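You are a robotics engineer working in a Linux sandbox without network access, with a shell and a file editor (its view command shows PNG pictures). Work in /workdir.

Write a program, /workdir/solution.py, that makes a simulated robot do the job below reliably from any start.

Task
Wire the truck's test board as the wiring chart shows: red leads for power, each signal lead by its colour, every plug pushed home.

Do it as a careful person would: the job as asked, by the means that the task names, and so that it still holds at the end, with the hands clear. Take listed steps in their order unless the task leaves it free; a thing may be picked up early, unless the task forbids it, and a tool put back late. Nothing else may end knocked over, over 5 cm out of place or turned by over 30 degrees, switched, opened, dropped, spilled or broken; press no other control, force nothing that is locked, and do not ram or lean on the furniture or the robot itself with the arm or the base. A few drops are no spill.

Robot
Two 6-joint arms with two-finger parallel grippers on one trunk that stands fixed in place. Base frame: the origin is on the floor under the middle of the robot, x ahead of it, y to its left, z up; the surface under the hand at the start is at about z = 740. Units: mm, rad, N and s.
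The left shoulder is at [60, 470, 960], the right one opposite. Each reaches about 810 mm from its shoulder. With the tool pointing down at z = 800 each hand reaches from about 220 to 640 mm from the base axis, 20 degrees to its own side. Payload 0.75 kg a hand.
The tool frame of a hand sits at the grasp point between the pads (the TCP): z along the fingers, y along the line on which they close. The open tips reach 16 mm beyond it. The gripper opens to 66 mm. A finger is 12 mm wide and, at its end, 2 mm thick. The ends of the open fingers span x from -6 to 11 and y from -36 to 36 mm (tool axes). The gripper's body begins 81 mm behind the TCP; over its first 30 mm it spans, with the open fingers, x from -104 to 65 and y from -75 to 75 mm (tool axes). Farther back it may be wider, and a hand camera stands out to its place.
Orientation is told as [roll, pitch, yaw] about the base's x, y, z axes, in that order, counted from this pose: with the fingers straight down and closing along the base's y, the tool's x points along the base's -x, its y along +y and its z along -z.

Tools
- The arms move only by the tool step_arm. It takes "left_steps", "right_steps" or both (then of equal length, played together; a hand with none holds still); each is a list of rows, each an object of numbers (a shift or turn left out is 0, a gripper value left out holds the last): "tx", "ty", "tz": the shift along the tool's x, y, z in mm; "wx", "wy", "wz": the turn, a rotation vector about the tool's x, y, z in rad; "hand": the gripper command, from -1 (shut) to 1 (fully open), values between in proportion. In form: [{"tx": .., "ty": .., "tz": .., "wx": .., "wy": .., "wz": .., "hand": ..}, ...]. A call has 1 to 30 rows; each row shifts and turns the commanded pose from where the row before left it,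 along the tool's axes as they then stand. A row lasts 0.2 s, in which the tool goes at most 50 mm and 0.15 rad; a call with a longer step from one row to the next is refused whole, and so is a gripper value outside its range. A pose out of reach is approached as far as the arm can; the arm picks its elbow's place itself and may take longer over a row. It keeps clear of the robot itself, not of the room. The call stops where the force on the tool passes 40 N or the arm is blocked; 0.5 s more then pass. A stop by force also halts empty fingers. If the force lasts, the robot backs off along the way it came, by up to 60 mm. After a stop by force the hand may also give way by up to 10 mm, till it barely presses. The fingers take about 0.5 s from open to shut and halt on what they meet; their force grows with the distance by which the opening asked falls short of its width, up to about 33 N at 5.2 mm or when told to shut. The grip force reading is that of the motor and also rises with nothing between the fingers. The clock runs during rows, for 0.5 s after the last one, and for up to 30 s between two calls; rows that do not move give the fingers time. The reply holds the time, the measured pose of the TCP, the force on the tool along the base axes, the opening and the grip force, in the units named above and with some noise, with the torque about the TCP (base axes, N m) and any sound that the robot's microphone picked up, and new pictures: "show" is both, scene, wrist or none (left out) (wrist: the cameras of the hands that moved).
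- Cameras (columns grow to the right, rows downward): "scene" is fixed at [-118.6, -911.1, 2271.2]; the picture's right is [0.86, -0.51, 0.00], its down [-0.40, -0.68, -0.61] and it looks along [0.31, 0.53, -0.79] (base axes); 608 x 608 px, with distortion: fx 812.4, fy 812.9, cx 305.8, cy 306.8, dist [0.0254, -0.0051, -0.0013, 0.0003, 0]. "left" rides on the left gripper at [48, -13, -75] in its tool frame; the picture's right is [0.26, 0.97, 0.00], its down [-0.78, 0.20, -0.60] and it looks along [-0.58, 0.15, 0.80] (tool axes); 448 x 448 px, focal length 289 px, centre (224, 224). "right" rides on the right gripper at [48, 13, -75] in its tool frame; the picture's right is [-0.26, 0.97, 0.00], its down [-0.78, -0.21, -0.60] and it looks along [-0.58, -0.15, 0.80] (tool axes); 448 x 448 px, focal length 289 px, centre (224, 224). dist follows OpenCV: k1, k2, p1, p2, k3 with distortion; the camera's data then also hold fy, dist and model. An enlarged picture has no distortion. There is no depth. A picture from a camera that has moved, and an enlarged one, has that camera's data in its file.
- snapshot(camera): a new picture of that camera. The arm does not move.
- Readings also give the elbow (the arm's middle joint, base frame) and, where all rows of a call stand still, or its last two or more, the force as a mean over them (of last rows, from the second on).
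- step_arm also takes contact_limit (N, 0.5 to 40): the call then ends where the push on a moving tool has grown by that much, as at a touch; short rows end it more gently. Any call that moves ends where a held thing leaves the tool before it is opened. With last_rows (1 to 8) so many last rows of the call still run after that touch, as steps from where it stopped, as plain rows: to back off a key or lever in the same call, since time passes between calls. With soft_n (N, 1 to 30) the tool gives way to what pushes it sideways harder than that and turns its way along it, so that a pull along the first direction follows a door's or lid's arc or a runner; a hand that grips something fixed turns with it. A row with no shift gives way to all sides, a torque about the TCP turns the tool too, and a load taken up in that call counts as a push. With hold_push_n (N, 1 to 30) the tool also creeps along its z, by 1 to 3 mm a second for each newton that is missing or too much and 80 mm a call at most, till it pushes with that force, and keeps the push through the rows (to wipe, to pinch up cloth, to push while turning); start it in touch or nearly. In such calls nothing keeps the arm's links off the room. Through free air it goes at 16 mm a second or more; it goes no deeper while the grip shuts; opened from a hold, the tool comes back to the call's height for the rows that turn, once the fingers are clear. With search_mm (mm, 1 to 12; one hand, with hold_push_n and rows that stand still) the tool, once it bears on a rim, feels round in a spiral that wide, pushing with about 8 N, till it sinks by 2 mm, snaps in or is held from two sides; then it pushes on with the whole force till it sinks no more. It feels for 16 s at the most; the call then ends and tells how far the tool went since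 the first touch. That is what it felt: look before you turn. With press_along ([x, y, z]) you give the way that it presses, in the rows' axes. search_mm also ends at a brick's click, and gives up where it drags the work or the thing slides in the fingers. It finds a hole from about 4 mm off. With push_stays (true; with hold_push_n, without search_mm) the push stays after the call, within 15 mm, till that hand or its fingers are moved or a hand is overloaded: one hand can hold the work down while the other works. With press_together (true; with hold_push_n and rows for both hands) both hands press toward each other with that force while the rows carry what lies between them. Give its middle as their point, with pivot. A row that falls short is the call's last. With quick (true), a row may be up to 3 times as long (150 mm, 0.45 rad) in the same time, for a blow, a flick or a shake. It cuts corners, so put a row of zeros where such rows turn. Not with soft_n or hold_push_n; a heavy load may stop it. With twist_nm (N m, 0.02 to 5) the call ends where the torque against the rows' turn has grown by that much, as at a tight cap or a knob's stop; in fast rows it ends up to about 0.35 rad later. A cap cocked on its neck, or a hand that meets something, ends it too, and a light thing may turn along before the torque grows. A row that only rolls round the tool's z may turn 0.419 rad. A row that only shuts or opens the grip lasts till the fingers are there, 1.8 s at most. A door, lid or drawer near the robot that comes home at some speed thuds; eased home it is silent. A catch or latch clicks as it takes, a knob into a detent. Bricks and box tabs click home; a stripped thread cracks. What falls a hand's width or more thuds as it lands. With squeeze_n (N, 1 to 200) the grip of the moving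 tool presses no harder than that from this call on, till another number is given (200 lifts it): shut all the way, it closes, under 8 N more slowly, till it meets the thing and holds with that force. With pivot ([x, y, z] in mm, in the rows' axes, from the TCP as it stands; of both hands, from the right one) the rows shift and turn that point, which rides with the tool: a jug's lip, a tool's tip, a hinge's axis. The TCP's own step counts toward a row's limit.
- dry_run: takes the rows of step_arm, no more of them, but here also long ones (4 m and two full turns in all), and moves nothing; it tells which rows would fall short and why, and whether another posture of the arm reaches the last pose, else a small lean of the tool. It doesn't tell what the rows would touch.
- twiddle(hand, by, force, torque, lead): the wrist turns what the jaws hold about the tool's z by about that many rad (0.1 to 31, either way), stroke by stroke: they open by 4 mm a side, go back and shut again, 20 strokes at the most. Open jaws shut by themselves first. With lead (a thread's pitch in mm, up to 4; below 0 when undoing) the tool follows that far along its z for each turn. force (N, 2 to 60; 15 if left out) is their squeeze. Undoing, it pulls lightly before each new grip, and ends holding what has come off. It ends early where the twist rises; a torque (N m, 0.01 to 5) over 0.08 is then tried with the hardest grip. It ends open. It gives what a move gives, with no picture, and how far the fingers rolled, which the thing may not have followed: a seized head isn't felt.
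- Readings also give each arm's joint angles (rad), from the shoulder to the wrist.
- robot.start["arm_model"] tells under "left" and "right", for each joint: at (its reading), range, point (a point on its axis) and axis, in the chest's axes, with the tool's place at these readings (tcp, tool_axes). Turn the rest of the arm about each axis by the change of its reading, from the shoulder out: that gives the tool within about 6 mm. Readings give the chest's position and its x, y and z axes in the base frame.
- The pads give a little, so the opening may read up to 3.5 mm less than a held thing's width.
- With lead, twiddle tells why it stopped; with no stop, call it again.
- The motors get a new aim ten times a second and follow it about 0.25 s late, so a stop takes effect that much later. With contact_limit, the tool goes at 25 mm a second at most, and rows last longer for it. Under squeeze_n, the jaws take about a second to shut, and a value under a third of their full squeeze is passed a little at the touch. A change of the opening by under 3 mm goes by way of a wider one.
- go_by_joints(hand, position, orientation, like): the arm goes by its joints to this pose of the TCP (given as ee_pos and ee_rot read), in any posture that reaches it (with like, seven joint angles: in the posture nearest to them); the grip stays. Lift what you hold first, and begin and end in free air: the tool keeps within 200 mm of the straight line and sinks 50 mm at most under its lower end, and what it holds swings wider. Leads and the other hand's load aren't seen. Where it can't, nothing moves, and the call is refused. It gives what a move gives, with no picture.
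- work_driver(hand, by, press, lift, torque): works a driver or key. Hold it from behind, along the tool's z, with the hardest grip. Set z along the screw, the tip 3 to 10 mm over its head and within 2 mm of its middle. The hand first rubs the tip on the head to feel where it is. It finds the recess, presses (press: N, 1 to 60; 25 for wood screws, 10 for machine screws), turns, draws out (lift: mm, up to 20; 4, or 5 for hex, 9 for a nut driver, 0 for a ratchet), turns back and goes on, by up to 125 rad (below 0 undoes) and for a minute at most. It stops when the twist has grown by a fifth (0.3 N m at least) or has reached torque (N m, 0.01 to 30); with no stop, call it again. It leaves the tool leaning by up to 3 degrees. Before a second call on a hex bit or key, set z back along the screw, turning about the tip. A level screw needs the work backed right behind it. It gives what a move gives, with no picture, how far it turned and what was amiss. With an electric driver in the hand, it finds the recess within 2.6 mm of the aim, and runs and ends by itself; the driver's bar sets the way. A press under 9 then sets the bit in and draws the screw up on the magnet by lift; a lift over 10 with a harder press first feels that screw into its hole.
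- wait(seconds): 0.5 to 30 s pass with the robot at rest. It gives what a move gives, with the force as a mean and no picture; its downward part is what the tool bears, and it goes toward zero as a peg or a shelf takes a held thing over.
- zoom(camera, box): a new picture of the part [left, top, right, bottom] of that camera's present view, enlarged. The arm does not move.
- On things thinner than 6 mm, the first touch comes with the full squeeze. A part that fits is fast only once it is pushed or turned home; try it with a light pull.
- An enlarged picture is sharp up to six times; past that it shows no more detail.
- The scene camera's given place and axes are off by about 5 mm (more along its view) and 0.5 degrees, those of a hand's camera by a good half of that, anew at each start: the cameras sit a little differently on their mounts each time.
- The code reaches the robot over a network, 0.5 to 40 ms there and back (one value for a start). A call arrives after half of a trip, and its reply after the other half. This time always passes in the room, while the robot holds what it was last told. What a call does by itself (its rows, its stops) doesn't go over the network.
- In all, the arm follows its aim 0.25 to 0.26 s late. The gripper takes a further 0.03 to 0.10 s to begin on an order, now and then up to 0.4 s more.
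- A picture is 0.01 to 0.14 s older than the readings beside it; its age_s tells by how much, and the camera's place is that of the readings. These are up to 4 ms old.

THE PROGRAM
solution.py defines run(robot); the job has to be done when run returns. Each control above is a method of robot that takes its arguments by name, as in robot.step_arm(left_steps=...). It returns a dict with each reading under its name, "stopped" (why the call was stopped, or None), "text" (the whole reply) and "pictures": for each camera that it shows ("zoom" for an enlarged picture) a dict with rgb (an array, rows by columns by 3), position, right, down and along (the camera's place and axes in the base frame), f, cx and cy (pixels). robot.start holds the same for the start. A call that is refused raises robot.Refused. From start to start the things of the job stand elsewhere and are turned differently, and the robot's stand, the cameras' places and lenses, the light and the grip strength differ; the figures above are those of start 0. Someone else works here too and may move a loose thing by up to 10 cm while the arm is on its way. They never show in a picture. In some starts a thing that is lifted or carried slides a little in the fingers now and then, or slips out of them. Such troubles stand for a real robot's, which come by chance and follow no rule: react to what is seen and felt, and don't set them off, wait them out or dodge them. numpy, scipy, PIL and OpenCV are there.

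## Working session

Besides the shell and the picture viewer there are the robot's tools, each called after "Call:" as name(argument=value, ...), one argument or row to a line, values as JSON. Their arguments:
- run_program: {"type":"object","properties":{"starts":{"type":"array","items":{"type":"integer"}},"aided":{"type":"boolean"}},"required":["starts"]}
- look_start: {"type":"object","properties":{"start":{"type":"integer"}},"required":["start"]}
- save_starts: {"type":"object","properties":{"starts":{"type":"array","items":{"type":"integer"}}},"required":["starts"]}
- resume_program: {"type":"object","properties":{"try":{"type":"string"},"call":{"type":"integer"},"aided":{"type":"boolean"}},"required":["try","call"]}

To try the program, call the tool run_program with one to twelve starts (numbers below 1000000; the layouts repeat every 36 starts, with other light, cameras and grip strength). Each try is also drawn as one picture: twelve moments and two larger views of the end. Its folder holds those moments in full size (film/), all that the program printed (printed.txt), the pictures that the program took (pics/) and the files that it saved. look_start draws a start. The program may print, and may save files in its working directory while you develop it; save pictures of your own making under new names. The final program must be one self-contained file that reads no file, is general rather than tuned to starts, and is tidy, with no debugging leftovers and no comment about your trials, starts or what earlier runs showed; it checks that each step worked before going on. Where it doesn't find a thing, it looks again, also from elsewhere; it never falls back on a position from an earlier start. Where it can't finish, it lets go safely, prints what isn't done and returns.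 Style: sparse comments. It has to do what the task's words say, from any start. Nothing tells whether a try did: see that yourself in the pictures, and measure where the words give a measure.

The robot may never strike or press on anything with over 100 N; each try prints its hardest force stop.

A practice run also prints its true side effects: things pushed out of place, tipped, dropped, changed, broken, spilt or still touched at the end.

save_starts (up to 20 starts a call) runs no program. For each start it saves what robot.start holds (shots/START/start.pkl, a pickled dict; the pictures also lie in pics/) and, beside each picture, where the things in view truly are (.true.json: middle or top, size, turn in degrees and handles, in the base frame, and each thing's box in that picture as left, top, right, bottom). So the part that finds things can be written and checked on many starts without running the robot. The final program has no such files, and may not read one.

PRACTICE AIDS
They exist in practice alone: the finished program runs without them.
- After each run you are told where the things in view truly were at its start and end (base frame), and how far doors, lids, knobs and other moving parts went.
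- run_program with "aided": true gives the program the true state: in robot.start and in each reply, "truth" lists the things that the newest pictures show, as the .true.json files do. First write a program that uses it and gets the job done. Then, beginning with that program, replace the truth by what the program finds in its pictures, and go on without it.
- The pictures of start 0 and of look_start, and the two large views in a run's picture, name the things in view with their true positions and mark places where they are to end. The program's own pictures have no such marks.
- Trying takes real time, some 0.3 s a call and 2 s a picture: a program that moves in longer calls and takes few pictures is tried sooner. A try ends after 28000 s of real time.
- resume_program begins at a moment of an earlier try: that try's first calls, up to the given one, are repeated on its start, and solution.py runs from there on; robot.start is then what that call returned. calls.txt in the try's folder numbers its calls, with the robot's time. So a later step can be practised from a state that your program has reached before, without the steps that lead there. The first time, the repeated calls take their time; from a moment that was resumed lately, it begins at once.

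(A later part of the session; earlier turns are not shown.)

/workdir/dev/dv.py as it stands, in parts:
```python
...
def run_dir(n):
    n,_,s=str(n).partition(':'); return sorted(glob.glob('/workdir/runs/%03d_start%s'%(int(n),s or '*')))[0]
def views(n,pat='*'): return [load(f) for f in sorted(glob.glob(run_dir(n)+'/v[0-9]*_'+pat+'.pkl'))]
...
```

```bash
cd /workdir && cat runs/017_start0/notes.txt | cut -c1-220 | head -330
```

```text
  13 v1 survey -330 2 ora(-176,-252,0|0.0) ora(-176,-292,0|0.0) gre(-100,-152,0|2.8) pur(-116,-444,-30|0.0) pur(-96,-408,-30|0.0) bla(-26,-140,-10|0.9) bla(-40,-182,-20|0.0)
  16 v1  pairs []
  16 v2 survey -110 2 yel(-58,36,0|0.0) ora(-176,-292,0|0.0) ora(-174,-250,0|0.0) gre(-96,-110,0|0.0) gre(-98,-154,-10|1.5) blu(-34,-14,0|0.2) blu(-38,-56,0|0.0) pur(-116,-444,-30|0.0) pur(-96,-406,-30|0.0) bla(-38,-182,
  21 v2  pairs [(34, 76, 6), (268, 224, 7), (162, 120, 9), (192, 228, 6), (382, 424, 3)]
  21 v3 survey 110 2 yel(-68,382,-10|0.1) yel(-60,424,-10|0.8) yel(-112,192,-30|1.6) yel(-46,162,0|0.0) yel(-48,120,0|0.0) yel(-20,268,0|0.0) yel(-58,34,-10|0.0) yel(-22,224,0|0.0) yel(-52,76,0|0.0) yel(-86,228,-30|2.9) 
  26 v3  pairs [(34, 76, 20), (228, 194, -21), (164, 120, 20), (268, 226, -21), (424, 382, -20)]
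  26 v4 survey 330 2 yel(-60,424,-10|0.0) yel(-68,382,-10|0.0) yel(-20,268,0|0.0) yel(-44,164,0|0.0) yel(-20,226,0|0.0) yel(-86,228,-40|2.3) yel(-112,194,-40|2.0)
  30 v4  pairs [(226, 268, 20), (34, 76, -18), (194, 228, -19), (162, 120, -18), (382, 424, 20)]
  30 v5 survey 76 2 yel(-68,382,-10|0.4) yel(-46,162,0|0.0) yel(-112,194,-30|1.9) yel(-48,120,0|0.0) yel(-58,34,-10|0.0) yel(-20,226,0|0.0) yel(-54,76,-10|0.0) yel(-86,228,-30|3.3) ora(-174,-250,0|0.8) blu(-38,-58,-10|0.
  30 v5 PLAN yellow None [-54.  76.] -10 deg cost 1.9 left lean 15  [-225.  -44.  -63.]
  36 v6  hover [-54.1  76.4 -28.8] [-0.4 -0.3 -5.4]
  37 v7  close 0.93 [-54.   76.3 -28.5] [ 1.9 -1.3 -5.3]
  39 v7  down [-1.1 -1.9  1.7] [-4.2  3.3  3.5]
  53 v7  pairs [(192, 228, -20), (120, 162, -19), (268, 226, -16), (-44, 34, 19), (424, 382, -22)]
  53 v8 survey 158 2 yel(-60,424,-10|0.3) yel(-224,-44,-70|0.0) yel(-68,382,-10|0.0) yel(-20,268,0|0.0) yel(-160,34,0|0.0) yel(-48,120,0|0.0) yel(-46,162,0|0.0) yel(-20,226,0|0.0) yel(-112,192,-30|1.7) yel(-86,228,-30|2.
  53 v8 PLAN yellow 6 [-46.  162.2] 0 deg cost 0.0 left lean 30 [-0. -0. -0.] 
  59 v9  hover [-44.5 163.4 -29.8] [ 1.9 -0.8 -2.7]
  62 v10  close 0.76 [-45.  163.4 -29.3] [ 1.2 -1.2 -3. ]
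  63 v10  down [-2.  -1.2  2.5] [-5.9  4.9  7.6]
  69 v11  held 0.91 [ 2.5  0.1 14.8] [ 1.3  0.1 -3.2] [-0.  -0.6  0.3] 14.8
  69 v11  front (True, True) [-17.8   1.3   0.2] crowd 0.0
  72 v11  pre [-3.6 -1.7 -0.6]
  74 v11  try [ 0.1 -1.9 -0.3] [-8.1  6.1  4. ]
  75 v11  push 3 [ 0.4 -1.9 -0.3] [-11.3   5.9   4.5] 
  76 v11  push 6 [ 1.3 -1.3 -0.4] [-14.6   6.5   3.3] 
  77 v11  push 9 [ 4.1 -0.6 -0.6] [-14.3   3.9  -1.5] 
  78 v11  push 12 [ 8.1 -0.7 -0.1] [-18.6   4.4  -0.6] snap
  81 v11 HOME 6
  85 v11  pairs [(112, 147, 18), (194, 228, -22), (268, 226, -19), (-44, 34, -5), (382, 424, -13)]
  85 v12 survey 106 2 yel(-68,382,-10|0.4) yel(-60,424,-10|0.6) yel(-224,-44,-70|0.0) yel(-20,268,0|0.0) yel(-112,194,-30|2.8) yel(-160,34,0|0.0) yel(-20,226,0|0.0) yel(-28,112,-10|0.0) yel(-86,228,-30|3.1) blu(-40,-58,-
  85 v12 PLAN yellow 8 [-28.  111.9] -10 deg cost 0.0 left lean 30 [-0. -0. -0.] 
  91 v13  hover [-29.3 112.9 -28.6] [-0.3 -0.4 -6.4]
  93 v14  close 0.83 [-29.1 113.1 -28.4] [ 1.1 -1.1 -6.3]
  94 v14  down [ 0.7 -3.4  1.4] [-4.7  4.7  5.1]
 100 v15  held 0.90 [ 4.4  0.2 13.4] [ 1.3  0.2 -2.3] [-1.1 -1.6  0.5] 14.8
 100 v15  front (True, True) [-14.1  -1.5  -0.3] crowd 0.0
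 103 v15  pre [-2.8 -0.6  0.7]
 105 v15  try [ 0.5 -1.1  0.3] [-5.   5.   1.4]
 106 v15  push 3 [ 0.9 -1.1  0.3] [-9.5  5.   2. ] 
 107 v15  push 6 [ 1.4 -1.1  0.2] [-10.9   5.    0. ] 
 108 v15  push 9 [ 3.6 -0.6  0.1] [-14.8   5.1  -2.3] 
 109 v15  push 12 [ 7.8 -0.3  0.3] [-13.5   2.5  -4.4] snap
 112 v15 HOME 8
 116 v15  pairs [(382, 424, 20), (267, 226, 20), (195, 229, -22), (-43, 33, -6)]
 116 v16 survey 31 2 yel(-224,-43,-70|0.0) yel(-112,195,-30|2.3) yel(-20,267,0|0.0) yel(-160,33,-10|0.0) yel(-86,229,-30|4.0) ora(-176,-249,0|0.0) ora(-176,-293,0|0.8) gre(-96,-109,0|0.0) blu(-34,-15,0|0.0) blu(-38,-59,-
 116 v16 PLAN yellow 9 [-160.    32.7] -10 deg cost 1.2 left lean 45 [-0. -0. -0.] 
 121 v17  hover [-157.9   33.   -29.2] [-0.4  0.4 -4.8]
 123 v18  close 0.88 [-160.4   33.3  -27.5] [-0.  -0.3 -4.9]
 125 v18  down [-0.9 -1.7  0.8] [-2.4  3.8  2.5]
 130 v19  held 0.85 [ 0.8  0.2 18.2] [-0.2  0.2 -0.3] [ 1.3 -2.2  0.9] 14.8
 130 v19  front (True, False) [-14.2  -1.   -3. ] crowd 0.0
 134 v19  pre [-4.3  0.  -0.7]
 136 v19  try [ 1.  -1.1  0.1] [-6.6  7.2  3. ]
 137 v19  push 3 [ 1.2 -1.2  0.2] [-7.2  4.4  1.9] 
 138 v19  push 6 [ 1.8 -1.2  0.2] [-15.4   7.7   2.1] 
 138 v19  push 9 [ 2.4 -1.  -0.1] [-19.5  10.9   2.1] 
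 139 v19  push 12 [ 8.2 -0.4  0.5] [-9.8  0.1 -5.2] snap
 143 v19 HOME 9
 146 v19  pairs [(382, 424, 20), (-46, 21, 25), (268, 226, 20), (194, 228, -21)]
 146 v20 survey -6 2 yel(-112,194,-30|2.0) yel(-20,268,0|0.0) yel(-206,-46,-130|0.0) yel(-86,228,-30|5.8) ora(-176,-250,0|0.2) ora(-178,-290,0|1.2) gre(-96,-110,0|0.0) blu(-38,-56,0|0.0) blu(-34,-14,0|0.1) bla(-26,-140,-
 146 v20 PLAN yellow 7 [-206.   -46.2] -130 deg cost 0.2 left lean 30 [-0. -0. -0.] 
 153 v21  hover [-206.7  -48.4  -29.1] [   3.1    1.9 -131.1]
 155 v22  close 0.81 [-205.5  -45.7  -26.8] [   4.3    1.4 -131.2]
 157 v22  down [1.9 0.5 0.5] [-2.6  5.6  3.7]
 166 v23  held 0.89 [ 0.4 -0.1 14.3] [ 0.1 -0.1 -1.9] [ 0.1  4.4 -0.6] 14.8
 166 v23  front (True, True) [-15.3  -2.8  -0.7] crowd 0.0
 169 v23  pre [-2.8 -0.5 -1.2]
 171 v23  try [-0.7 -1.5 -0.5] [-6.2  4.6  2.8]
 172 v23  push 3 [-0.3 -1.5 -0.6] [-12.1   6.1   4.2] 
 173 v23  push 6 [ 0.3 -1.1 -0.4] [-16.4   7.9   3.3] 
 174 v23  push 9 [ 2.4 -0.8 -0.5] [-14.    4.   -0.8] 
 175 v23  push 12 [ 6.2 -0.4 -0.1] [-13.4   1.6  -5.2] snap
 178 v23 HOME 7
 184 v24 survey -173 2 ora(-176,-291,0|0.0) ora(-174,-249,0|0.0) gre(-98,-151,0|2.2) gre(-96,-109,0|0.0) blu(-34,-15,0|0.0) blu(-38,-57,0|0.0) pur(-96,-407,-30|0.0) pur(-116,-443,-30|0.0) bla(-40,-181,-20|0.0) bla(-28,-1
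 189 v24  pairs [(228, 192, -21), (268, 226, -22), (424, 382, -18)]
 189 v25 survey 268 2 yel(-60,424,-10|0.0) yel(-68,382,-10|0.0) yel(-20,268,0|0.0) yel(-20,226,0|0.0) yel(-86,228,-30|2.8) yel(-112,192,-40|1.5) bla(-10,110,-160|5.9) bla(-10,150,-130|6.4)
 189 v25 PLAN yellow None [-20.  267.8] 0 deg cost 1.8 left lean 15  [-135.   162.8  -31.5]
 195 v26  hover [-21.7 267.4 -28.8] [ 0.6 -1.2 -0.6]
 197 v27  close 0.86 [-21.6 267.5 -28.8] [ 2.5 -1.4 -0.4]
 198 v27  down [-1.3 -1.9  1.6] [-6.   2.1  5.4]
 212 v27  pairs [(206, 156, 19), (226, 192, 20), (424, 382, -21)]
 212 v28 survey 350 2 yel(-60,424,-10|0.0) yel(-68,382,-10|0.0) yel(-86,226,-40|0.6) yel(-62,206,0|0.8) yel(-124,156,-60|0.0)
 212 v28 PLAN yellow 0 [-60. 424.] -10 deg cost 2.1 left lean 15 [-0. -0. -0.] 
 217 v29  hover [-60.7 424.3 -29.2] [ 1.3 -0.1 -9.6]
 219 v30  close 0.91 [-61.5 424.5 -27.9] [ 0.1 -0.3 -9.9]
 221 v30  down [ 0.1 -0.9  0.7] [-6.6  0.3  7.4]
 226 v31  held 0.92 [ 0.5  0.1 11.9] [-0.1  0.1 -2.5] [ 1.5 -1.7 -1.6] 14.8
 226 v31  front (True, True) [-10.1   0.2   1.3] crowd 0.0
 229 v31  pre [-3.  -0.9 -0.4]
 231 v31  try [ 0.4 -0.  -0.1] [-5.   0.3  2.8]
 232 v31  push 3 [ 1.5 -0.1  0.2] [-8.4  0.7  1.7] 
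 233 v31  push 6 [ 2.6 -0.1  0.1] [-11.9   0.    0.2] 
 234 v31  push 9 [ 3.3 -0.2  0.3] [-15.1   1.9  -2. ] 
 235 v31  push 12 [ 7.3 -0.3  0.4] [-13.8  -0.3  -6.9] snap
 238 v31 HOME 0
 241 v31  pairs [(206, 156, -6), (226, 192, 20), (370, 399, 20)]
 241 v32 survey 350 2 yel(-24,370,0|0.0) yel(-86,226,-40|0.8) yel(-62,206,0|0.6) yel(-124,156,-60|0.0)
 241 v32 PLAN yellow 3 [-24. 370.] 0 deg cost 0.9 left lean 15 [-0. -0. -0.] 
 247 v33  hover [-24.4 368.8 -28.6] [-0.7 -0.3  1.1]
 249 v34  close 0.87 [-24.5 368.6 -28.3] [ 1.1 -0.7  1.3]
 250 v34  down [-1.3 -1.   1. ] [-7.5  1.   6.7]
 256 v35  held 0.92 [ 0.5  0.1 12.3] [ 1.4  0.1 -2.8] [-0.5  1.2 -0.5] 14.8
 256 v35  front (True, True) [-14.8  -1.2   1.9] crowd 0.0
 259 v35  pre [-2.3 -0.1  0.4]
 261 v35  try [ 0.2 -0.9  0.8] [-6.1  2.7  3.4]
 262 v35  push 3 [ 0.4 -0.6  0.9] [-7.6  1.3  0.3] 
 263 v35  push 6 [ 1.9 -0.4  0.4] [-11.7   1.6  -0.5] 
 264 v35  push 9 [ 4.7 -0.6  0.7] [-11.7   1.1  -5. ] 
 265 v35  push 12 [ 7.5 -0.6  0.6] [-19.8   0.7  -2.3] snap
 268 v35 HOME 3
 272 v35  pairs [(156, 206, -5), (226, 194, -18)]
 272 v36 survey 248 2 yel(-86,226,-40|0.1) yel(-124,156,-60|0.0) yel(-62,206,0|0.6) yel(-112,194,-40|15.3) bla(-10,110,-160|6.0) bla(-10,150,-130|6.9)
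 277 v37 survey -350 2 ora(-176,-252,0|0.1) ora(-176,-292,0|0.0) pur(-116,-444,-30|0.0) pur(-96,-406,-30|0.0) bla(-40,-182,-20|0.1) bla(-16,-142,-10|0.1)
 277 v37 PLAN purple None [ -96. -406.] -30 deg cost 1.6 right lean 15  [-180. -466.  -63.]
 281 v38  hover [ -97.9 -406.4  -27.1] [  0.7   3.7 -29. ]
 284 v39  close 0.95 [ -97.9 -406.2  -26.7] [  0.4   2.5 -28.8]
 285 v39  down [-1.   1.2  0.3] [-6.2 -0.5  6.7]
 299 v40 survey -257 2 ora(-176,-251,0|0.0) ora(-176,-291,0|0.0) gre(-96,-109,0|0.0) gre(-100,-151,0|2.8) pur(-176,-467,-80|0.0) pur(-116,-443,-30|0.0) bla(-40,-181,-20|0.0) bla(-24,-141,-10|0.1)
 299 v40 PLAN orange 16 [-176.  -251.2] 0 deg cost 1.2 right lean 15 [0. 0. 0.] 
 303 v41  hover [-176.8 -250.   -27.7] [ 1.9  4.9 -2.6]
 305 v42  close 0.93 [-176.6 -250.   -28. ] [-0.2  3.  -2.6]
 307 v42  down [1.  0.6 0.2] [-2.8 -2.   2.8]
 313 v43  held 0.89 [ 3.1 -0.1 11.3] [ 0.3 -0.1 -1.1] [0.9 0.9 1.2] 10.4
 313 v43  front (True, False) [-14.    0.9  -2.3] crowd 0.0
 316 v43  pre [-4.   0.1 -0.7]
 318 v43  try [ 1.8  0.8 -0.1] [-2.9 -2.   0.6]
 319 v43  push 3 [ 3.6  0.3 -1. ] [-4.9 -0.7 -3.4] 
 320 v43  push 6 [ 7.   0.1 -0.3] [-7.6  0.7 -6. ] 
 321 v43  push 9 [10.6  0.3  0.3] [-10.4  -1.1  -5.5] 
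 322 v43  push 12 [15.1  0.8  0.9] [-16.2  -1.   -7. ] snap
 325 v43 HOME 16
 328 v44 survey -318 2 ora(-176,-306,-80|0.0) gre(-98,-152,0|2.5) pur(-176,-468,-80|0.0) pur(-116,-444,-30|0.0) bla(-40,-182,-20|0.0) bla(-26,-140,-10|0.9)
 328 v44 PLAN orange 19 [-176.  -306.2] -80 deg cost 0.7 right lean 20 [0. 0. 0.] 
 334 v45  hover [-175.7 -306.3  -27.2] [  2.4   2.6 -80.5]
 336 v46  close 0.93 [-175.8 -306.2  -27.1] [  1.8   1.7 -80.7]
 338 v46  down [-0.1  2.2  0.2] [-0.7 -0.3  4.7]
 345 v47  held 0.86 [ 1.7 -0.  12.6] [ 0.6 -0.  -0.7] [1.  2.8 0.7] 10.4
 345 v47  front (True, False) [-14.6   1.1  -2.5] crowd 0.0
 348 v47  pre [-3.   1.4 -0.6]
 350 v47  try [ 1.7  1.5 -0.8] [-3.   0.4  0.5]
 351 v47  push 3 [ 4.5 -0.2 -0.9] [-4.6 -0.6 -1.9] 
 352 v47  push 6 [ 7.6 -0.  -0.3] [-4.9  0.1 -4.9] 
 353 v47  push 9 [11.  -0.2 -0.3] [-11.8  -2.1  -5.6] 
 354 v47  push 12 [15.2  0.1  1.3] [-14.7  -1.   -4.8] snap
 357 v47 HOME 19
 361 v48 survey -172 2 gre(-96,-110,0|0.0) gre(-100,-154,-10|1.8) blu(-34,-14,0|0.3) blu(-38,-56,0|0.2) pur(-116,-444,-30|0.0) pur(-176,-468,-80|0.0) bla(-40,-182,-20|0.0) bla(-28,-140,-10|0.0)
 361 v48 PLAN green 15 [-100.  -153.9] -10 deg cost 0.1 right lean 25 [0. 0. 0.] 
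 365 v49  hover [-100.3 -151.6  -27.5] [ 0.9  3.5 -5.3]
 367 v50  close 0.93 [-100.4 -151.8  -27.5] [-0.8  2.4 -5. ]
 369 v50  down [0.1 1.2 2.7] [-2.4 -2.1  4.4]
 375 v51  held 0.88 [ 4.1 -0.1 15.7] [ 0.  -0.1  0.5] [0.9 1.4 1.8] 10.7
 375 v51  front (True, True) [-13.2  -1.1  -0.6] crowd 0.0
 378 v51  pre [-2.3  0.1  0.2]
 379 v51  try [ 1.9 -0.7  0.2] [-2.7 -0.6  1.2]
 380 v51  push 3 [ 5.   0.1 -0.8] [-5.  -1.  -1.6] 
 381 v51  push 6 [9.  0.1 0.9] [-7.4 -1.3 -1.4] 
 382 v51  push 9 [11.7  0.2  0.4] [-16.   -4.3  -1. ] 
 383 v51  push 12 [15.7  0.7  0.2] [-20.3  -3.   -1.6] snap
 386 v51 HOME 15
 390 v52 survey -172 2 gre(-94,-112,20|0.0) blu(-36,-16,0|0.0) blu(-38,-56,0|0.2) pur(-176,-468,-80|0.0) pur(-116,-444,-30|0.0) bla(-40,-182,-20|0.0) bla(-26,-140,-10|0.0)
 390 v52 PLAN green 18 [ -94.  -111.7] 20 deg cost 0.5 right lean 20 [0. 0. 0.] 
 395 v53  hover [ -95.6 -111.7  -27.8] [-1.   3.8 20.4]
 397 v54  close 0.94 [ -95.7 -111.6  -27.5] [-1.3  2.4 20.4]
 399 v54  down [1.3 2.6 0.7] [-3.4 -2.7  3.7]
 405 v55  held 0.90 [ 5.2 -0.1 12.2] [-0.1 -0.1 -0.1] [ 0.9  2.3 -0.1] 10.4
 405 v55  front (True, False) [-13.1   2.   -2.4] crowd 0.0
 408 v55  pre [-1.2  0.4 -0.3]
 410 v55  try [ 2.4 -0.2  0.1] [-2.6  0.1  0.6]
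 411 v55  push 3 [ 5.9  0.1 -1.2] [-5.6 -0.3 -0.5] 
 412 v55  push 6 [ 8.9  0.  -1. ] [-6.3  0.7 -3.9] 
 413 v55  push 9 [11.6  0.2 -0.9] [-11.5   0.6  -5.6] 
 414 v55  push 12 [15.4  0.5  0.2] [-16.1   0.   -7.4] snap
 417 v55 HOME 18
 422 v55  pairs [(158, 206, -7), (226, 194, -22)]
 422 v56 survey 226 2 yel(-86,226,-40|0.1) yel(-124,158,-60|0.0) yel(-60,206,0|0.0) yel(-112,194,-40|14.7) bla(-12,108,-150|5.5) bla(-12,66,130|4.6)
 428 v57 survey -89 2 blu(-34,-15,0|0.0) blu(-38,-57,0|0.0) pur(-182,-405,-40|1.3) bla(-40,-181,-20|0.0) bla(-26,-139,-10|0.1)
 434 v57  pairs [(158, 206, -5), (226, 194, -20)]
 434 v58 survey 226 2 yel(-86,226,-40|0.1) yel(-124,158,-60|0.0) yel(-60,206,0|0.0) yel(-112,194,-40|14.9) bla(-10,108,-160|5.9) bla(-10,66,-150|6.4)
 434 v58 PLAN blue 14 [-38. -57.] 0 deg cost 0.0 right lean 30 [0. 0. 0.] 
 442 v59  hover [-39.1 -57.2 -27.4] [ 0.6  2.2 -5.1]
 444 v60  close 0.94 [-39.4 -56.8 -26.8] [-0.1  1.7 -5.3]
 445 v60  down [-0.3 -0.1  1.6] [-2.2 -2.2  1. ]
 451 v61  held 0.89 [ 4.1  0.1 13.9] [ 0.6  0.1 -0.7] [0.7 2.5 0.3] 10.4
 451 v61  front (True, True) [-13.4   0.3   0.9] crowd 0.0
 454 v61  pre [-3.3  1.4  0.3]
 456 v61  try [ 1.7  0.1 -1.4] [-3.5 -2.2  1.2]
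 457 v61  push 3 [ 5.3  0.2 -0.7] [-4.9 -2.   0. ] 
 458 v61  push 6 [ 9.   0.6 -0.5] [-8.9 -0.4 -2.4] 
 459 v61  push 9 [13.9  1.1  0.6] [-9.1 -1.6 -3.3] snap
 462 v61 HOME 14
 466 v62 survey -90 2 blu(-34,-18,30|0.0) pur(-188,-400,100|1.5) bla(-26,-140,-10|0.0) bla(-40,-182,-20|3.2)
 466 v62 PLAN black None [ -40. -182.] -20 deg cost 0.9 right lean 15  [-105.    -2.    31.5]
 471 v63  hover [ -40.3 -180.5  -27.2] [ -1.3   4.  -17.8]
 473 v64  close 0.67 [ -39.2 -181.2  -28.5] [ -1.5   2.5 -18.1]
 475 v64  down [-0.6  3.1  1.7] [-4.6 -2.5  5. ]
 489 v65 survey -92 2 blu(-32,-16,10|0.0) bla(-92,-10,50|0.7) bla(-12,106,150|6.0)
 489 v65 PLAN blue 17 [-32.  -16.3] 10 deg cost 1.8 right lean 25 [0. 0. 0.] 
 493 v66  hover [-32.8 -16.2 -27.7] [10.2  3.4 11.7]
 495 v67  close 0.94 [-33.1 -16.3 -27. ] [ 5.3  2.4 11.2]
 497 v67  down [-1.3 -2.3  0.1] [-3.  -3.1  2.3]
 504 v68  held 0.87 [ 2.1  0.  12.7] [ 0.8  0.  -0.9] [-4.9  2.   3.3] 10.4
 504 v68  front (True, True) [-15.    1.   -1.2] crowd 0.0
 507 v68  pre [-3.5  1.2  0.4]
 509 v68  try [ 1.7 -0.8  0.1] [-3.1 -1.1  0.7]
 510 v68  push 3 [ 3.4  0.2 -0.6] [-4.4 -0.6 -1.9] 
 511 v68  push 6 [7.3 0.3 0.8] [-4.7 -0.4 -2.7] 
 512 v68  push 9 [9.3 0.4 1.6] [-11.1  -1.9  -2. ] 
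 513 v68  push 12 [14.5  1.   2.4] [-15.6  -0.6  -5.2] snap
 516 v68 HOME 17
 520 v69 survey -13 2 bla(-26,-141,0|0.0) bla(-96,-123,70|0.1)
 520 v69 PLAN black 13 [ -26.  -140.9] 0 deg cost 0.0 right lean 30 [0. 0. 0.] 
 524 v70  hover [ -25.7 -140.4  -27.1] [-1.   2.9 -1.7]
 526 v71  close 0.78 [ -24.9 -140.5  -27.4] [-1.9  1.5 -1.7]
 528 v71  down [-0.6  2.2  1. ] [-6.3 -4.1  6.5]
 534 v72  held 0.59 [ 3.3 -0.  14. ] [ 0.6 -0.  -0.4] [ 0.   1.3 -0.8] 10.4
 534 v72  front (False, True) [-13.    0.6  -1.5] crowd 0.0
 537 v72  pre [-2.   0.2 -0.5]
 539 v72  try [ 1.8 -1.  -0. ] [-2.5 -1.8  0.3]
 540 v72  push 3 [ 3.   0.7 -0.3] [-5.6 -0.8 -1.9] 
 541 v72  push 6 [ 4.8  0.9 -1.2] [-6.2 -0.2 -4.6] 
 542 v72  push 9 [9.3 1.1 0.3] [-6.8  0.4 -5.1] 
 543 v72  push 12 [12.1  1.5  0.6] [-13.   -2.5  -4.7] 
 544 v72  push 15 [15.6  1.8  0.9] [-13.    0.1  -8. ] snap
 547 v72 HOME 13
 550 v73 survey -97 2 pur(-190,-393,100|1.7) bla(-98,-125,70|0.0)
 550 v73 PLAN black 10 [ -98.  -125.5] 70 deg cost 0.7 right lean 40 [0. 0. 0.] 
 556 v74  hover [ -95.  -119.5  -28. ] [-7.7 -3.6 67.4]
 558 v75  close 0.69 [ -95.9 -121.5  -26.6] [-16.4  -9.5  67.4]
 560 v75  down [ 1.3 -0.3  0.5] [-2.3 -1.7  0.1]
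 568 v76  held 0.67 [ 2.5 -0.2 13.5] [-0.8 -0.2 -0.6] [ 2.1 -1.9 -1.2] 9.2
 568 v76  front (False, False) [-7.  -5.6  3. ] crowd 0.0
 572 v76  pre [-1.4  1.2  0.4]
 574 v76  try [2.3 0.2 1. ] [-2.5 -4.1  1.1]
 575 v76  push 3 [4.  2.5 0.1] [-4.2 -0.8 -1. ] 
 576 v76  push 6 [6.3 3.1 0.2] [-5.3  1.5 -4.1] 
 577 v76  push 9 [9.  3.2 0.3] [-7.3 -0.4 -4. ] 
 578 v76  push 12 [12.4  3.6  0.4] [-10.3  -1.2  -6.2] 
 579 v76  push 15 [16.2  4.2  0.8] [-16.9  -1.   -7.2] snap
 582 v76 HOME 10
 588 v76  pairs [(158, 206, -5), (226, 194, -22)]
 588 v77 survey 226 2 yel(-86,226,-40|0.1) yel(-124,158,-60|0.0) yel(-60,206,0|0.0) yel(-112,194,-40|14.9)
 588 v77 PLAN yellow None [-86.  226.2] -40 deg cost 2.2 left lean 15  [-135.   406.2   31.5]
 593 v78  hover [-87.  227.5 -28.7] [ -0.5  -0.5 -37.1]
 595 v79  close 0.95 [-87.3 228.2 -27.6] [  0.   -0.2 -37. ]
 597 v79  down [-0.3  0.6  0.9] [-3.9  3.4  4.4]
 611 v79  pairs [(205, 155, -6), (405, 193, -14)]
 611 v80 survey 233 2 yel(-132,405,40|0.0) yel(-62,205,0|0.0) yel(-124,155,-60|0.1) yel(-112,193,-40|13.5)
 611 v80 PLAN yellow 2 [-62.  205.4] 0 deg cost 0.5 left lean 20 [-0. -0. -0.] 
 616 v81  hover [-63.  205.4 -27.6] [ 5.6  3.6 -0.3]
 618 v82  close 0.95 [-63.8 205.3 -26.4] [ 6.   3.6 -0.4]
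 620 v82  down [-1.7 -2.6 -0.2] [-1.6  1.   1.6]
 626 v83  held 0.90 [ 0.9  0.  13. ] [ 1.   0.  -1.3] [-2.7  5.1  1.5] 15.2
 626 v83  front (False, False) [-14.1  -3.9  -1.9] crowd 0.0
 629 v83  pre [-3.8 -2.5 -0.3]
 631 v83  try [-0.3 -1.7 -2.5] [-3.7  0.4  0.9]
 632 v83  push 3 [-0.  -1.7 -2.7] [-10.5   2.    1.7] 
 633 v83  push 6 [ 0.  -1.9 -2.8] [-12.4   1.3   0.5] 
 634 v83  push 9 [ 0.2 -1.8 -2.8] [-16.4   1.3   1.4] 
 637 v85  held 0.90 [ 1.1 -0.  12.8] [ 0.1 -0.  -0.2] [ 0.4  0.2 -0.3] 14.8
 637 v85  front (False, False) [-12.1  -1.5  -2.4] crowd 0.0
 640 v85  pre [-4.1  0.6  0.6]
 642 v85  try [ 0.5 -1.1  0.7] [-5.4  1.   2.2]
 643 v85  push 3 [ 1.8 -0.5  0.6] [-9.4  1.2  3.2] 
 644 v85  push 6 [ 3.2 -0.7  0.7] [-13.2   2.7   1.5] 
 645 v85  push 9 [ 5.8 -0.6  0.8] [-10.8   1.1  -3. ] 
 646 v85  push 12 [ 7.7 -0.7  0.8] [-20.    3.1  -2.4] snap
 649 v85 HOME 2
 653 v85  pairs [(204, 315, 23), (404, 200, -13)]
 653 v86 survey 174 2 yel(-132,404,40|0.0) yel(-132,204,-110|7.5) yel(-118,200,-40|2.9)
 653 v86 PLAN yellow 4 [-132.   204.3] -110 deg cost 0.1 left lean 25 [-0. -0. -0.] 
 659 v87  hover [-133.9  198.8  -26.1] [  22.3   -6.1 -106.8]
 661 v88  close 0.91 [-133.1  203.1  -22.7] [  23.5   -5.  -106.9]
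 663 v88  down [2.1 2.4 5. ] [-3.9  5.6 13.8]
 664 v88  BAD GRIP 16.3
 667 v89  down [ 1.1  2.1 -1.4] [ 3.6 -0.8 -1.1]
 668 v89  BAD GRIP 16.3
 676 v90  pairs [(405, 193, 21), (203, 315, -3)]
 676 v91 survey 207 2 yel(-130,203,-110|4.6) yel(-132,405,50|0.0) yel(-104,193,-40|0.0)
 676 v91 PLAN yellow 4 [-130.   202.8] -110 deg cost 0.1 left lean 25 [-0. -0. -0.] 
 682 v92  hover [-131.4  200.8  -26.1] [  17.3    1.5 -109.1]
 684 v93  close 0.92 [-131.   203.7  -23.6] [  19.4    0.8 -108.6]
 686 v93  down [1.1 1.2 2.8] [0.4 2.2 6.3]
 694 v94  held 0.89 [ 1.3  0.  17.4] [ 0.   0.  -0.1] [-0.8 14.   0.1] 14.8
 694 v94  front (True, True) [-15.2  -2.4  -6.2] crowd 0.0
 697 v94  pre [-3.4 -1.1 -0.5]
 699 v94  try [-0.3 -0.9  0.3] [-6.3  3.   3.4]
 700 v94  push 3 [ 0.2 -0.9  0.1] [-11.9   5.2   4.4] 
 701 v94  push 6 [ 1.9 -0.   0.2] [-10.1   2.8   0.1] 
 702 v94  push 9 [ 3.5 -0.1  0.4] [-15.7   5.3   1.4] 
 703 v94  push 12 [ 7.1 -0.1  0.4] [-14.9   3.2  -3.9] snap
 707 v94 HOME 4
 710 v94  pairs [(402, 193, 30)]
 710 v95 survey 350 2 yel(-134,402,50|0.0)
 710 v95 PLAN yellow 1 [-134.  402.] 50 deg cost 0.8 left lean 15 [-0. -0. -0.] 
 715 v96  hover [-133.6  404.4  -29.1] [ 2.   0.7 46.9]
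 717 v97  close 0.95 [-133.9  403.3  -27.6] [-0.6 -0.4 46.3]
 719 v97  down [-1.4 -1.3  0.9] [-8.  -0.5 11.5]
 725 v98  held 0.91 [-1.2 -0.1 12.9] [ 0.3 -0.1 -2.2] [ 1.3 -1.4  0.9] 14.8
 725 v98  front (True, True) [-14.2  -2.3  -1.9] crowd 0.0
 728 v98  pre [-3.7 -0.  -2.7]
 730 v98  try [-0.8 -0.6 -2.2] [-4.2  1.1  1.6]
 731 v98  push 3 [-0.6 -0.7 -2.4] [-10.2   1.2   1.7] 
 732 v98  push 6 [-0.4 -0.9 -2.4] [-14.    1.2   0.5] 
 733 v98  push 9 [-0.5 -1.1 -2.4] [-18.4   0.2   0. ] 
 736 v100  held 0.91 [-1.  -0.2 12.6] [ 0.2 -0.  -0.3] [-0.2  0.3 -0.5] 14.8
 736 v100  front (True, True) [-13.2   0.1  -3.1] crowd 0.0
 738 v100  pre [-2.4 -0.1  1.2]
 740 v100  try [-0.4 -1.6  0.4] [-6.4  1.1  4.2]
 741 v100  push 3 [ 0.3 -1.3  0.3] [-10.2   2.3   4. ] 
 742 v100  push 6 [ 2.3 -0.9  0.4] [-11.6   1.    1. ] 
 743 v100  push 9 [ 6.7 -1.   0.7] [-12.4   0.9  -4.1] snap
 746 v100 HOME 1
 750 v100  pairs [(198, 357, -9)]
 750 v101 survey 192 2 yel(-102,198,-50|0.2)
 750 v101 PLAN yellow 5 [-102.   197.9] -50 deg cost 0.9 left lean 15 [-0. -0. -0.] 
 754 v102  hover [-102.5  197.   -29.3] [  0.9   0.1 -53.1]
 756 v103  close 0.92 [-103.3  197.8  -28.1] [  0.3  -0.3 -53.1]
 758 v103  down [0.1 0.9 1.1] [-4.4  4.6  4.3]
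 765 v104  held 0.92 [ 0.5  0.1 13. ] [ 0.8  0.1 -2. ] [-0.4 -0.5  0.7] 14.8
 765 v104  front (True, True) [-13.6  -1.2  -0.2] crowd 0.0
 768 v104  pre [-1.7 -1.2 -0.4]
 770 v104  try [ 1.  -0.7  0.3] [-5.9  2.8  1.6]
 771 v104  push 3 [ 1.3 -0.8  0.2] [-12.    4.7   3.2] 
 772 v104  push 6 [ 2.7 -0.6  0.4] [-10.7   2.8   0.8] 
 772 v104  push 9 [ 5.4 -0.6  0.4] [-11.7   2.9  -2.6] 
 774 v104  push 12 [ 7.9 -0.5  0.1] [-21.    4.8  -2. ] snap
 777 v104 HOME 5
 782 v105 survey -350 2 pur(-116,-444,-30|0.0) pur(-176,-466,-80|0.0)
 782 v105 PLAN purple 12 [-176. -466.] -80 deg cost 0.0 right lean 30 [0. 0. 0.] 
 788 v106  hover [-176.  -467.4  -27. ] [  1.8   2.2 -80.1]
```

View /workdir/runs/017_start0/film.png

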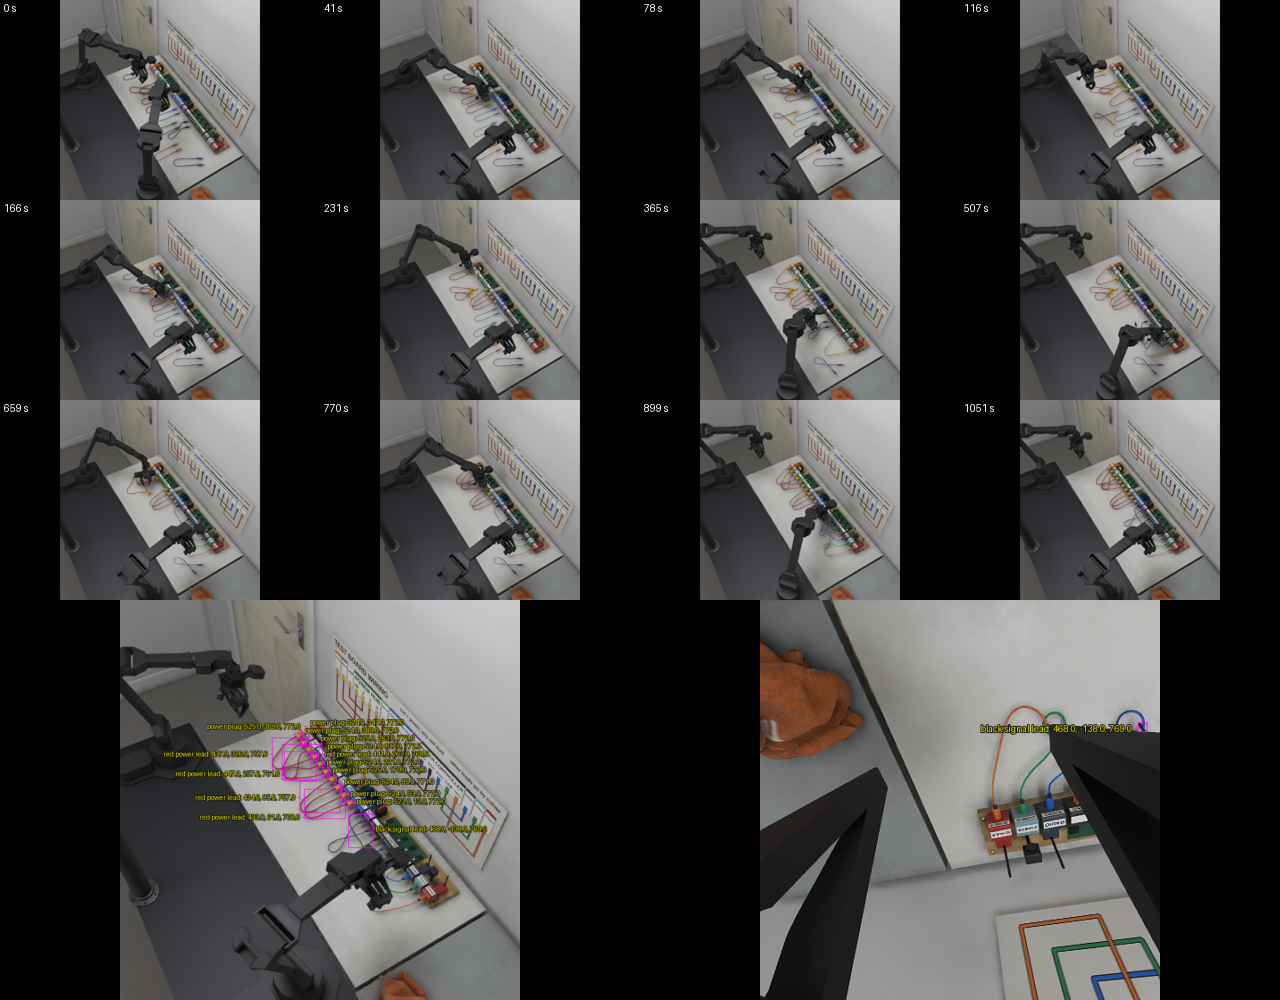

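```bash
cd /workdir && cat > dev/n.py <<'E'
"""compact notes: n.py RUN[:start] [from_time [to_time]] [full]"""
import sys,glob,re
n,_,s=sys.argv[1].partition(':'); full='full' in sys.argv; a=[x for x in sys.argv[2:] if x!='full']
t0=float(a[0]) if a else 0; t1=float(a[1]) if len(a)>1 else 1e9
for d in sorted(glob.glob('/workdir/runs/%03d_start%s'%(int(n),s or '*'))):
    print('==',d.split('/')[-1]); out=[]; cyc=None
    L=[l.rstrip() for l in open(d+'/notes.txt') if re.match(r' *\d+ v\d',l) and t0<=float(l.split()[0])<=t1]
    sq=lambda l: re.sub(r'\[ +','[',re.sub(r' +',' ',l.strip())).replace('. ',' ').replace('.]',']')
    if full:
        for l in L: print(sq(l)[:230])
        continue
    i=0
    while i<len(L):
        l=L[i]
        if ' PLAN ' in l:
            j=i+1
            while j<len(L) and not re.search(r' (PLAN|survey|pairs|EMPTY) ',L[j]): j+=1
            body=L[i+1:j]; odd=[b for b in body if re.search('BAD|GONE|DROP|STOP|HEARD|ODD',b)]
            tries=sum(' try ' in b for b in body); home=any('HOME' in b for b in body)
            p=sq(l).replace('PLAN ','').replace(' [0 0 0]','').replace(' [-0 -0 -0]','').replace(' deg cost',' c')
            print(p[:95],'| %s tries %d'%('HOME' if home else '--',tries) if tries else '', *[' !'+' '.join(sq(b).split()[1:])[:60] for b in odd])
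            i=j
        else:
            if not re.search(' (survey|pairs) ',l): print(sq(l)[:200])
            i+=1
E
python3 dev/n.py 17:0 780; python3 dev/n.py 17:1
```

```text
== 017_start0
782 v105 purple 12 [-176 -466] -80 c 0.0 right lean 30 | HOME tries 1
816 v108 EMPTY 13 0.19498514
816 v109 purple 11 [-122 -374.8] -90 c 0.0 right lean 30 | HOME tries 1
848 v113 black 13 [-10 -148.3] 180 c 19.8 right lean 25 [-90 -148.3 -63 ] 
860 v116 black 13 [-10 -149.9] 180 c 19.8 right lean 25 [-90 -149.9 -63 ] 
871 v119 black 13 [-10 -150.4] 180 c 19.8 right lean 25 [-90 -150.4 -63 ] 
882 v122 black 13 [-10 -149.5] 180 c 19.8 right lean 25 [-90 -149.5 -63 ] 
894 v125 black 13 [-10 -150.2] 180 c 19.9 right lean 25 [-90 -150.2 -63 ] 
906 v128 black 13 [-10 -149.5] 180 c 19.8 right lean 25 [-90 -149.5 -63 ] 
930 v134 black 13 [-10 192] 130 c inf None None 
933 v135 black 13 [-10 -26.8] 180 c 31.9 right lean 25 [-105 -26.8 -63 ] 
947 v138 black 13 [-10 -150] 180 c 19.8 right lean 25 [-90 -150 -63] 
959 v141 black 13 [-10 -150.7] 180 c 19.9 right lean 25 [-90 -150.7 -63 ] 
970 v144 black 13 [-10 -150.1] 180 c 19.8 right lean 25 [-90 -150.1 -63 ] 
982 v147 black 13 [-10 -150.1] 180 c 19.8 right lean 25 [-90 -150.1 -63 ] 
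993 v150 black 13 [-10 -149] -170 c 19.1 right lean 25 [-90 -149 -63] 
1006 v153 black 13 [-10 -149.5] 180 c 19.8 right lean 25 [-90 -149.5 -63 ] 
1029 v159 black 13 [-10 278] -150 c inf None None 
1033 v160 black 13 [-10 65.8] -150 c inf None None 
1037 v161 black 13 [-10 -21.4] 180 c 28.7 right lean 25 [-90 -51.4 -63 ] 
== 017_start1
24 v4 yellow 8 [-50 182] -10 c 2.6 left lean 45 | HOME tries 1
55 v7 EMPTY 8 0.0
55 v8 yellow 4 [-52 263.2] 20 c 0.0 left lean 30   !v9 GONE
63 v10 yellow None [-44 416.2] 10 c 4.2 left lean 15 [-225 461.2 63 ] 
88 v13 yellow 3 [-52 280.4] 20 c 0.1 left lean 25 | HOME tries 1
116 v17 black None [-10 276.5] -150 c 19.0 left lean 35 [-120 411.5 63 ] 
126 v19 yellow 0 [-40 332.3] 30 c 1.3 left lean 20 | HOME tries 1
161 v24 purple None [-70 -398] -30 c 2.1 right lean 15 [-135 -458 -63] 
183 v27 orange 16 [-86 -306] 30 c 2.0 right lean 15 | HOME tries 1
212 v31 orange 19 [-62 -350] 40 c 0.9 right lean 15 | HOME tries 1
240 v35 green 18 [-78 -239.2] 0 c 1.0 right lean 15 | HOME tries 1
269 v39 green 15 [-76 -197.7] 40 c 0.9 right lean 15 | HOME tries 1
299 v43 black 10 [-44 -55.5] 40 c 0.5 right lean 25 | HOME tries 1
329 v47 black 13 [-22 -91.4] 20 c 0.3 right lean 25 | HOME tries 1
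359 v51 blue 14 [-22 2.7] 0 c 0.2 right lean 25 | HOME tries 1
388 v55 blue 17 [-26 42.8] 40 c 4.4 right lean 20 | HOME tries 1
420 v59 yellow 7 [-158 -48.2] 80 c inf None None 
423 v60 yellow 9 [-84 -56.9] 60 c 1.4 right lean 25 | HOME tries 1
453 v64 yellow 7 [-160 -32.4] 120 c inf None None 
455 v65 yellow 7 [-160 -32.1] 120 c inf None None 
458 v66 yellow 7 [-162 -33.8] 120 c inf None None 
462 v67 yellow 7 [-162 -33.1] 120 c inf None None 
464 v68 yellow 7 [-160 -32.6] 120 c inf None None 
468 v69 yellow 7 [-160 -32.2] 120 c inf None None 
477 v71 yellow 6 [-128 146.6] -20 c 0.4 left lean 20   !v73 BAD GRIP 0.0  !v74 BAD GRIP 0.0
497 v76 yellow 6 [-112 163.7] -20 c 0.4 left lean 20 | HOME tries 1
526 v80 yellow 8 [-120 81] -60 c 8.5 left lean 30 [-1.4 -0 -2.9] | -- tries 4
600 v91 yellow 8 [-94 79.3] -60 c 7.0 left lean 30 [-1.4 -0 -2.9]   !v93 BAD GRIP 0.0  !v94 BAD GRIP 0.0
621 v96 yellow 8 [-96 63.9] -60 c 6.6 left lean 30 [-1.4 -0 -2.9]   !v98 BAD GRIP 0.0  !v99 BAD GRIP 4.2
642 v101 yellow 8 [-86 54.7] -60 c 6.1 left lean 30 [-1.4 -0 -2.9]   !v101 STOP left None ['left hand out of reach, approached as 
646 v102 yellow 8 [-86 54.8] -60 c 6.1 left lean 30 [-1.4 -0 -2.9] | -- tries 4  !v105 STOP left stopped in row 2 (left hand): the arm was blo  !v105 STOP left stopped in row 4 (left hand): the arm was blo  !v112 HEARD pop
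722 v112 EMPTY 0 0.0
722 v112 EMPTY 10 0.0
722 v112 EMPTY 9 0.0
722 v112 EMPTY 6 0.01529019852549873
722 v113 black 10 [-10 22] 180 c 23.2 right lean 25 [-90 -38 -63]   !v114 GONE
737 v115 yellow 0 [-158 6.7] 120 c 13.4 left lean 15 [-120 96.7 31.5]   !v116 GONE
746 v116 EMPTY 14 0.0
746 v117 black 10 [-10 4.3] 180 c 21.3 right lean 25 [-90 -55.7 -63 ]   !v119 STOP right stopped in row 6 (right hand): the force on 
761 v119 EMPTY 3 0.0
761 v120 black 10 [-14 40] 180 c 29.2 right lean 35 [-135 25 -63] 
775 v123 black 10 [-10 -20.3] 180 c 22.8 right lean 25 [-105 -5.3 -63 ] 
785 v125 black 10 [-10 -19.9] 180 c 22.8 right lean 25 [-105 -4.9 -63 ] 
794 v127 black 10 [-10 -150.4] 180 c 19.3 right lean 25 [-90 -195.4 -63 ] 
806 v130 black 10 [-10 -18.8] 180 c 22.9 right lean 25 [-105 -3.8 -63 ] 
817 v133 blue 14 [-30 -186.8] -80 c inf None None 
820 v134 black 10 [-10 -17.4] 180 c 22.8 right lean 25 [-90 -62.4 -63 ] 
831 v137 black 10 [-10 -146.8] 180 c 19.9 right lean 25 [-90 -161.8 -63 ] 
842 v140 blue 14 [-30 -187.3] -80 c inf None None 
845 v141 yellow None [-166 -35.3] 120 c 7.1 right lean 15 [-135 9.7 63 ] 
869 v144 blue 14 [-38 -183.3] -50 c 2.0 right lean 25 
880 v147 black 10 [-10 -20.2] 180 c 22.7 right lean 25 [-90 -170.2 -63 ] 
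```

View /workdir/runs/017_start1/film.png

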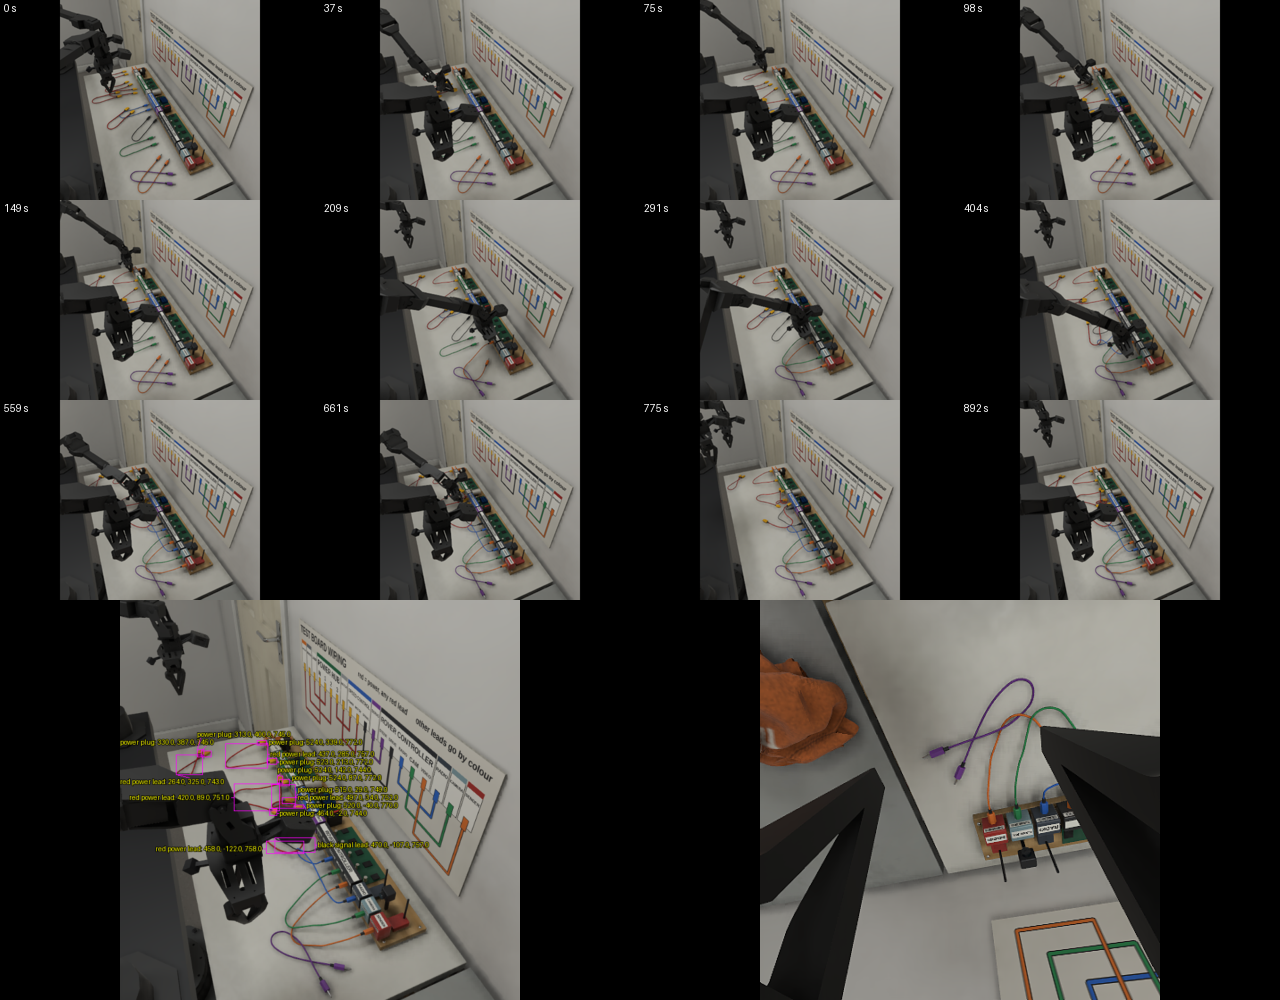

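```bash
cd /workdir && python3 dev/n.py 17:1 0 90 full; python3 dev/dv.py 17:1 1-4,7,8 top
```

```text
== 017_start1
12 v1 survey -330 2 ora(-62,-348,30|0.0) ora(-86,-314,30|0.0) gre(-78,-198,0|0.0) gre(-78,-240,0|0.0) pur(-90,-438,-30|0.0) pur(-70,-402,-30|0.0)
14 v1 pairs [(188, 230, 24)]
14 v2 survey -110 2 yel(-150,188,0|2.0) yel(-152,230,0|0.0) yel(-114,20,30|0.0) ora(-66,-342,30|1.3) ora(-86,-308,30|0.3) gre(-80,-192,0|0.0) gre(-80,-234,0|0.0) blu(-24,44,0|0.0) blu(-24,2,0|0.0) pur(-90,-432,-30|0.0) pur(-72,-39
21 v2 pairs [(212, 172, 3), (12, 48, 5), (178, 220, -22), (444, 404, 3)]
21 v3 survey 110 2 yel(-48,444,10|0.1) yel(-150,178,0|3.5) yel(-116,12,30|0.0) yel(-40,212,-10|0.0) yel(-44,404,10|0.1) yel(-138,48,30|2.0) yel(-150,220,0|0.5) yel(-50,172,-10|0.0) blu(-24,-6,0|0.0) blu(-24,36,0|0.0) bla(-44,-66,3
24 v3 pairs [(12, 48, 20), (416, 458, 7), (182, 222, -21), (280, 318, 7), (188, 230, -21)]
24 v4 survey 330 2 yel(-150,188,0|4.1) yel(-52,280,20|0.0) yel(-50,182,-10|0.0) yel(-68,318,20|0.0) yel(-152,230,0|0.0) yel(-40,222,-10|0.0) yel(-44,416,10|0.0) yel(-48,458,10|0.0)
24 v4 PLAN yellow 8 [-50 182] -10 deg cost 2.6 left lean 45 [-0 -0 -0]
31 v5 hover [-48.4 182.2 -29.8] [1 -1.1 -12.3]
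33 v6 close 0.94 [-51.6 182.9 -29.1] [0.3 -0.7 -12.7]
35 v6 down [-1.7 -1.7 1.4] [-4.5 4 5 ]
40 v7 held 0.88 [-0.5 -0.1 18.3] [-1.4 -0.1 -1 ] [1.9 -2.3 1.2] 15.0
40 v7 front (True, True) [-17 -2.5 -1.9] crowd 0.0
43 v7 pre [-2.6 -0.3 -1.5]
45 v7 try [0.8 -1.8 0.1] [-5.1 4.7 1.8]
46 v7 push 3 [1 -1.9 0.1] [-6.5 5.2 2.1]
47 v7 push 6 [1.9 -1.9 0.4] [-10.2 1.8 1.7]
48 v7 push 9 [2.4 -0.8 0.2] [-16.4 8.7 1 ]
49 v7 push 12 [7.8 -0.3 0.7] [-11 0.1 -4.1] snap
52 v7 HOME 8
55 v7 EMPTY 8 0.0
55 v7 pairs [(12, 48, 20), (115, 129, 17), (205, 416, 55), (263, 303, 7)]
55 v8 survey 203 2 yel(-52,263,20|0.0) yel(-68,303,20|0.0) yel(-32,205,30|0.0) yel(-48,439,0|0.0) yel(-138,115,-10|7.2) yel(-130,129,-20|7.5) yel(-138,48,30|2.0) blu(-26,25,0|4.5) bla(-11,40,110|17.9)
55 v8 PLAN yellow 4 [-52 263.2] 20 deg cost 0.0 left lean 30 [-0 -0 -0]
60 v9 GONE
63 v9 pairs [(12, 48, 20), (115, 129, 30), (416, 458, 5), (280, 318, 5)]
63 v10 survey 306 2 yel(-30,222,30|0.5) yel(-52,280,20|0.0) yel(-68,318,20|0.0) yel(-44,416,10|0.0) yel(-48,458,10|0.0)
63 v10 PLAN yellow None [-44 416.2] 10 deg cost 4.2 left lean 15 [-225 461.2 63 ]
69 v11 hover [-51.9 420.3 -31.6] [4.8 3.3 6.4]
71 v12 close 0.96 [-51.1 420.5 -34.2] [1.5 -0.5 5.8]
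73 v12 down [-1.1 -1.5 -0.4] [-1.1 1 1.6]
88 v12 pairs [(115, 12, 55), (132, 146, 16), (446, 460, 15), (280, 318, -19), (222, 458, 55)]
88 v13 survey 278 2 yel(-30,222,30|0.2) yel(-52,280,20|0.0) yel(-68,318,20|0.0) yel(-204,446,30|3.4) yel(-220,460,70|3.3) yel(-136,132,-10|7.0) yel(-126,146,-20|7.5) bla(-216,435,-40|11.5)
88 v13 PLAN yellow 3 [-52 280.4] 20 deg cost 0.1 left lean 25 [-0 -0 -0]
```

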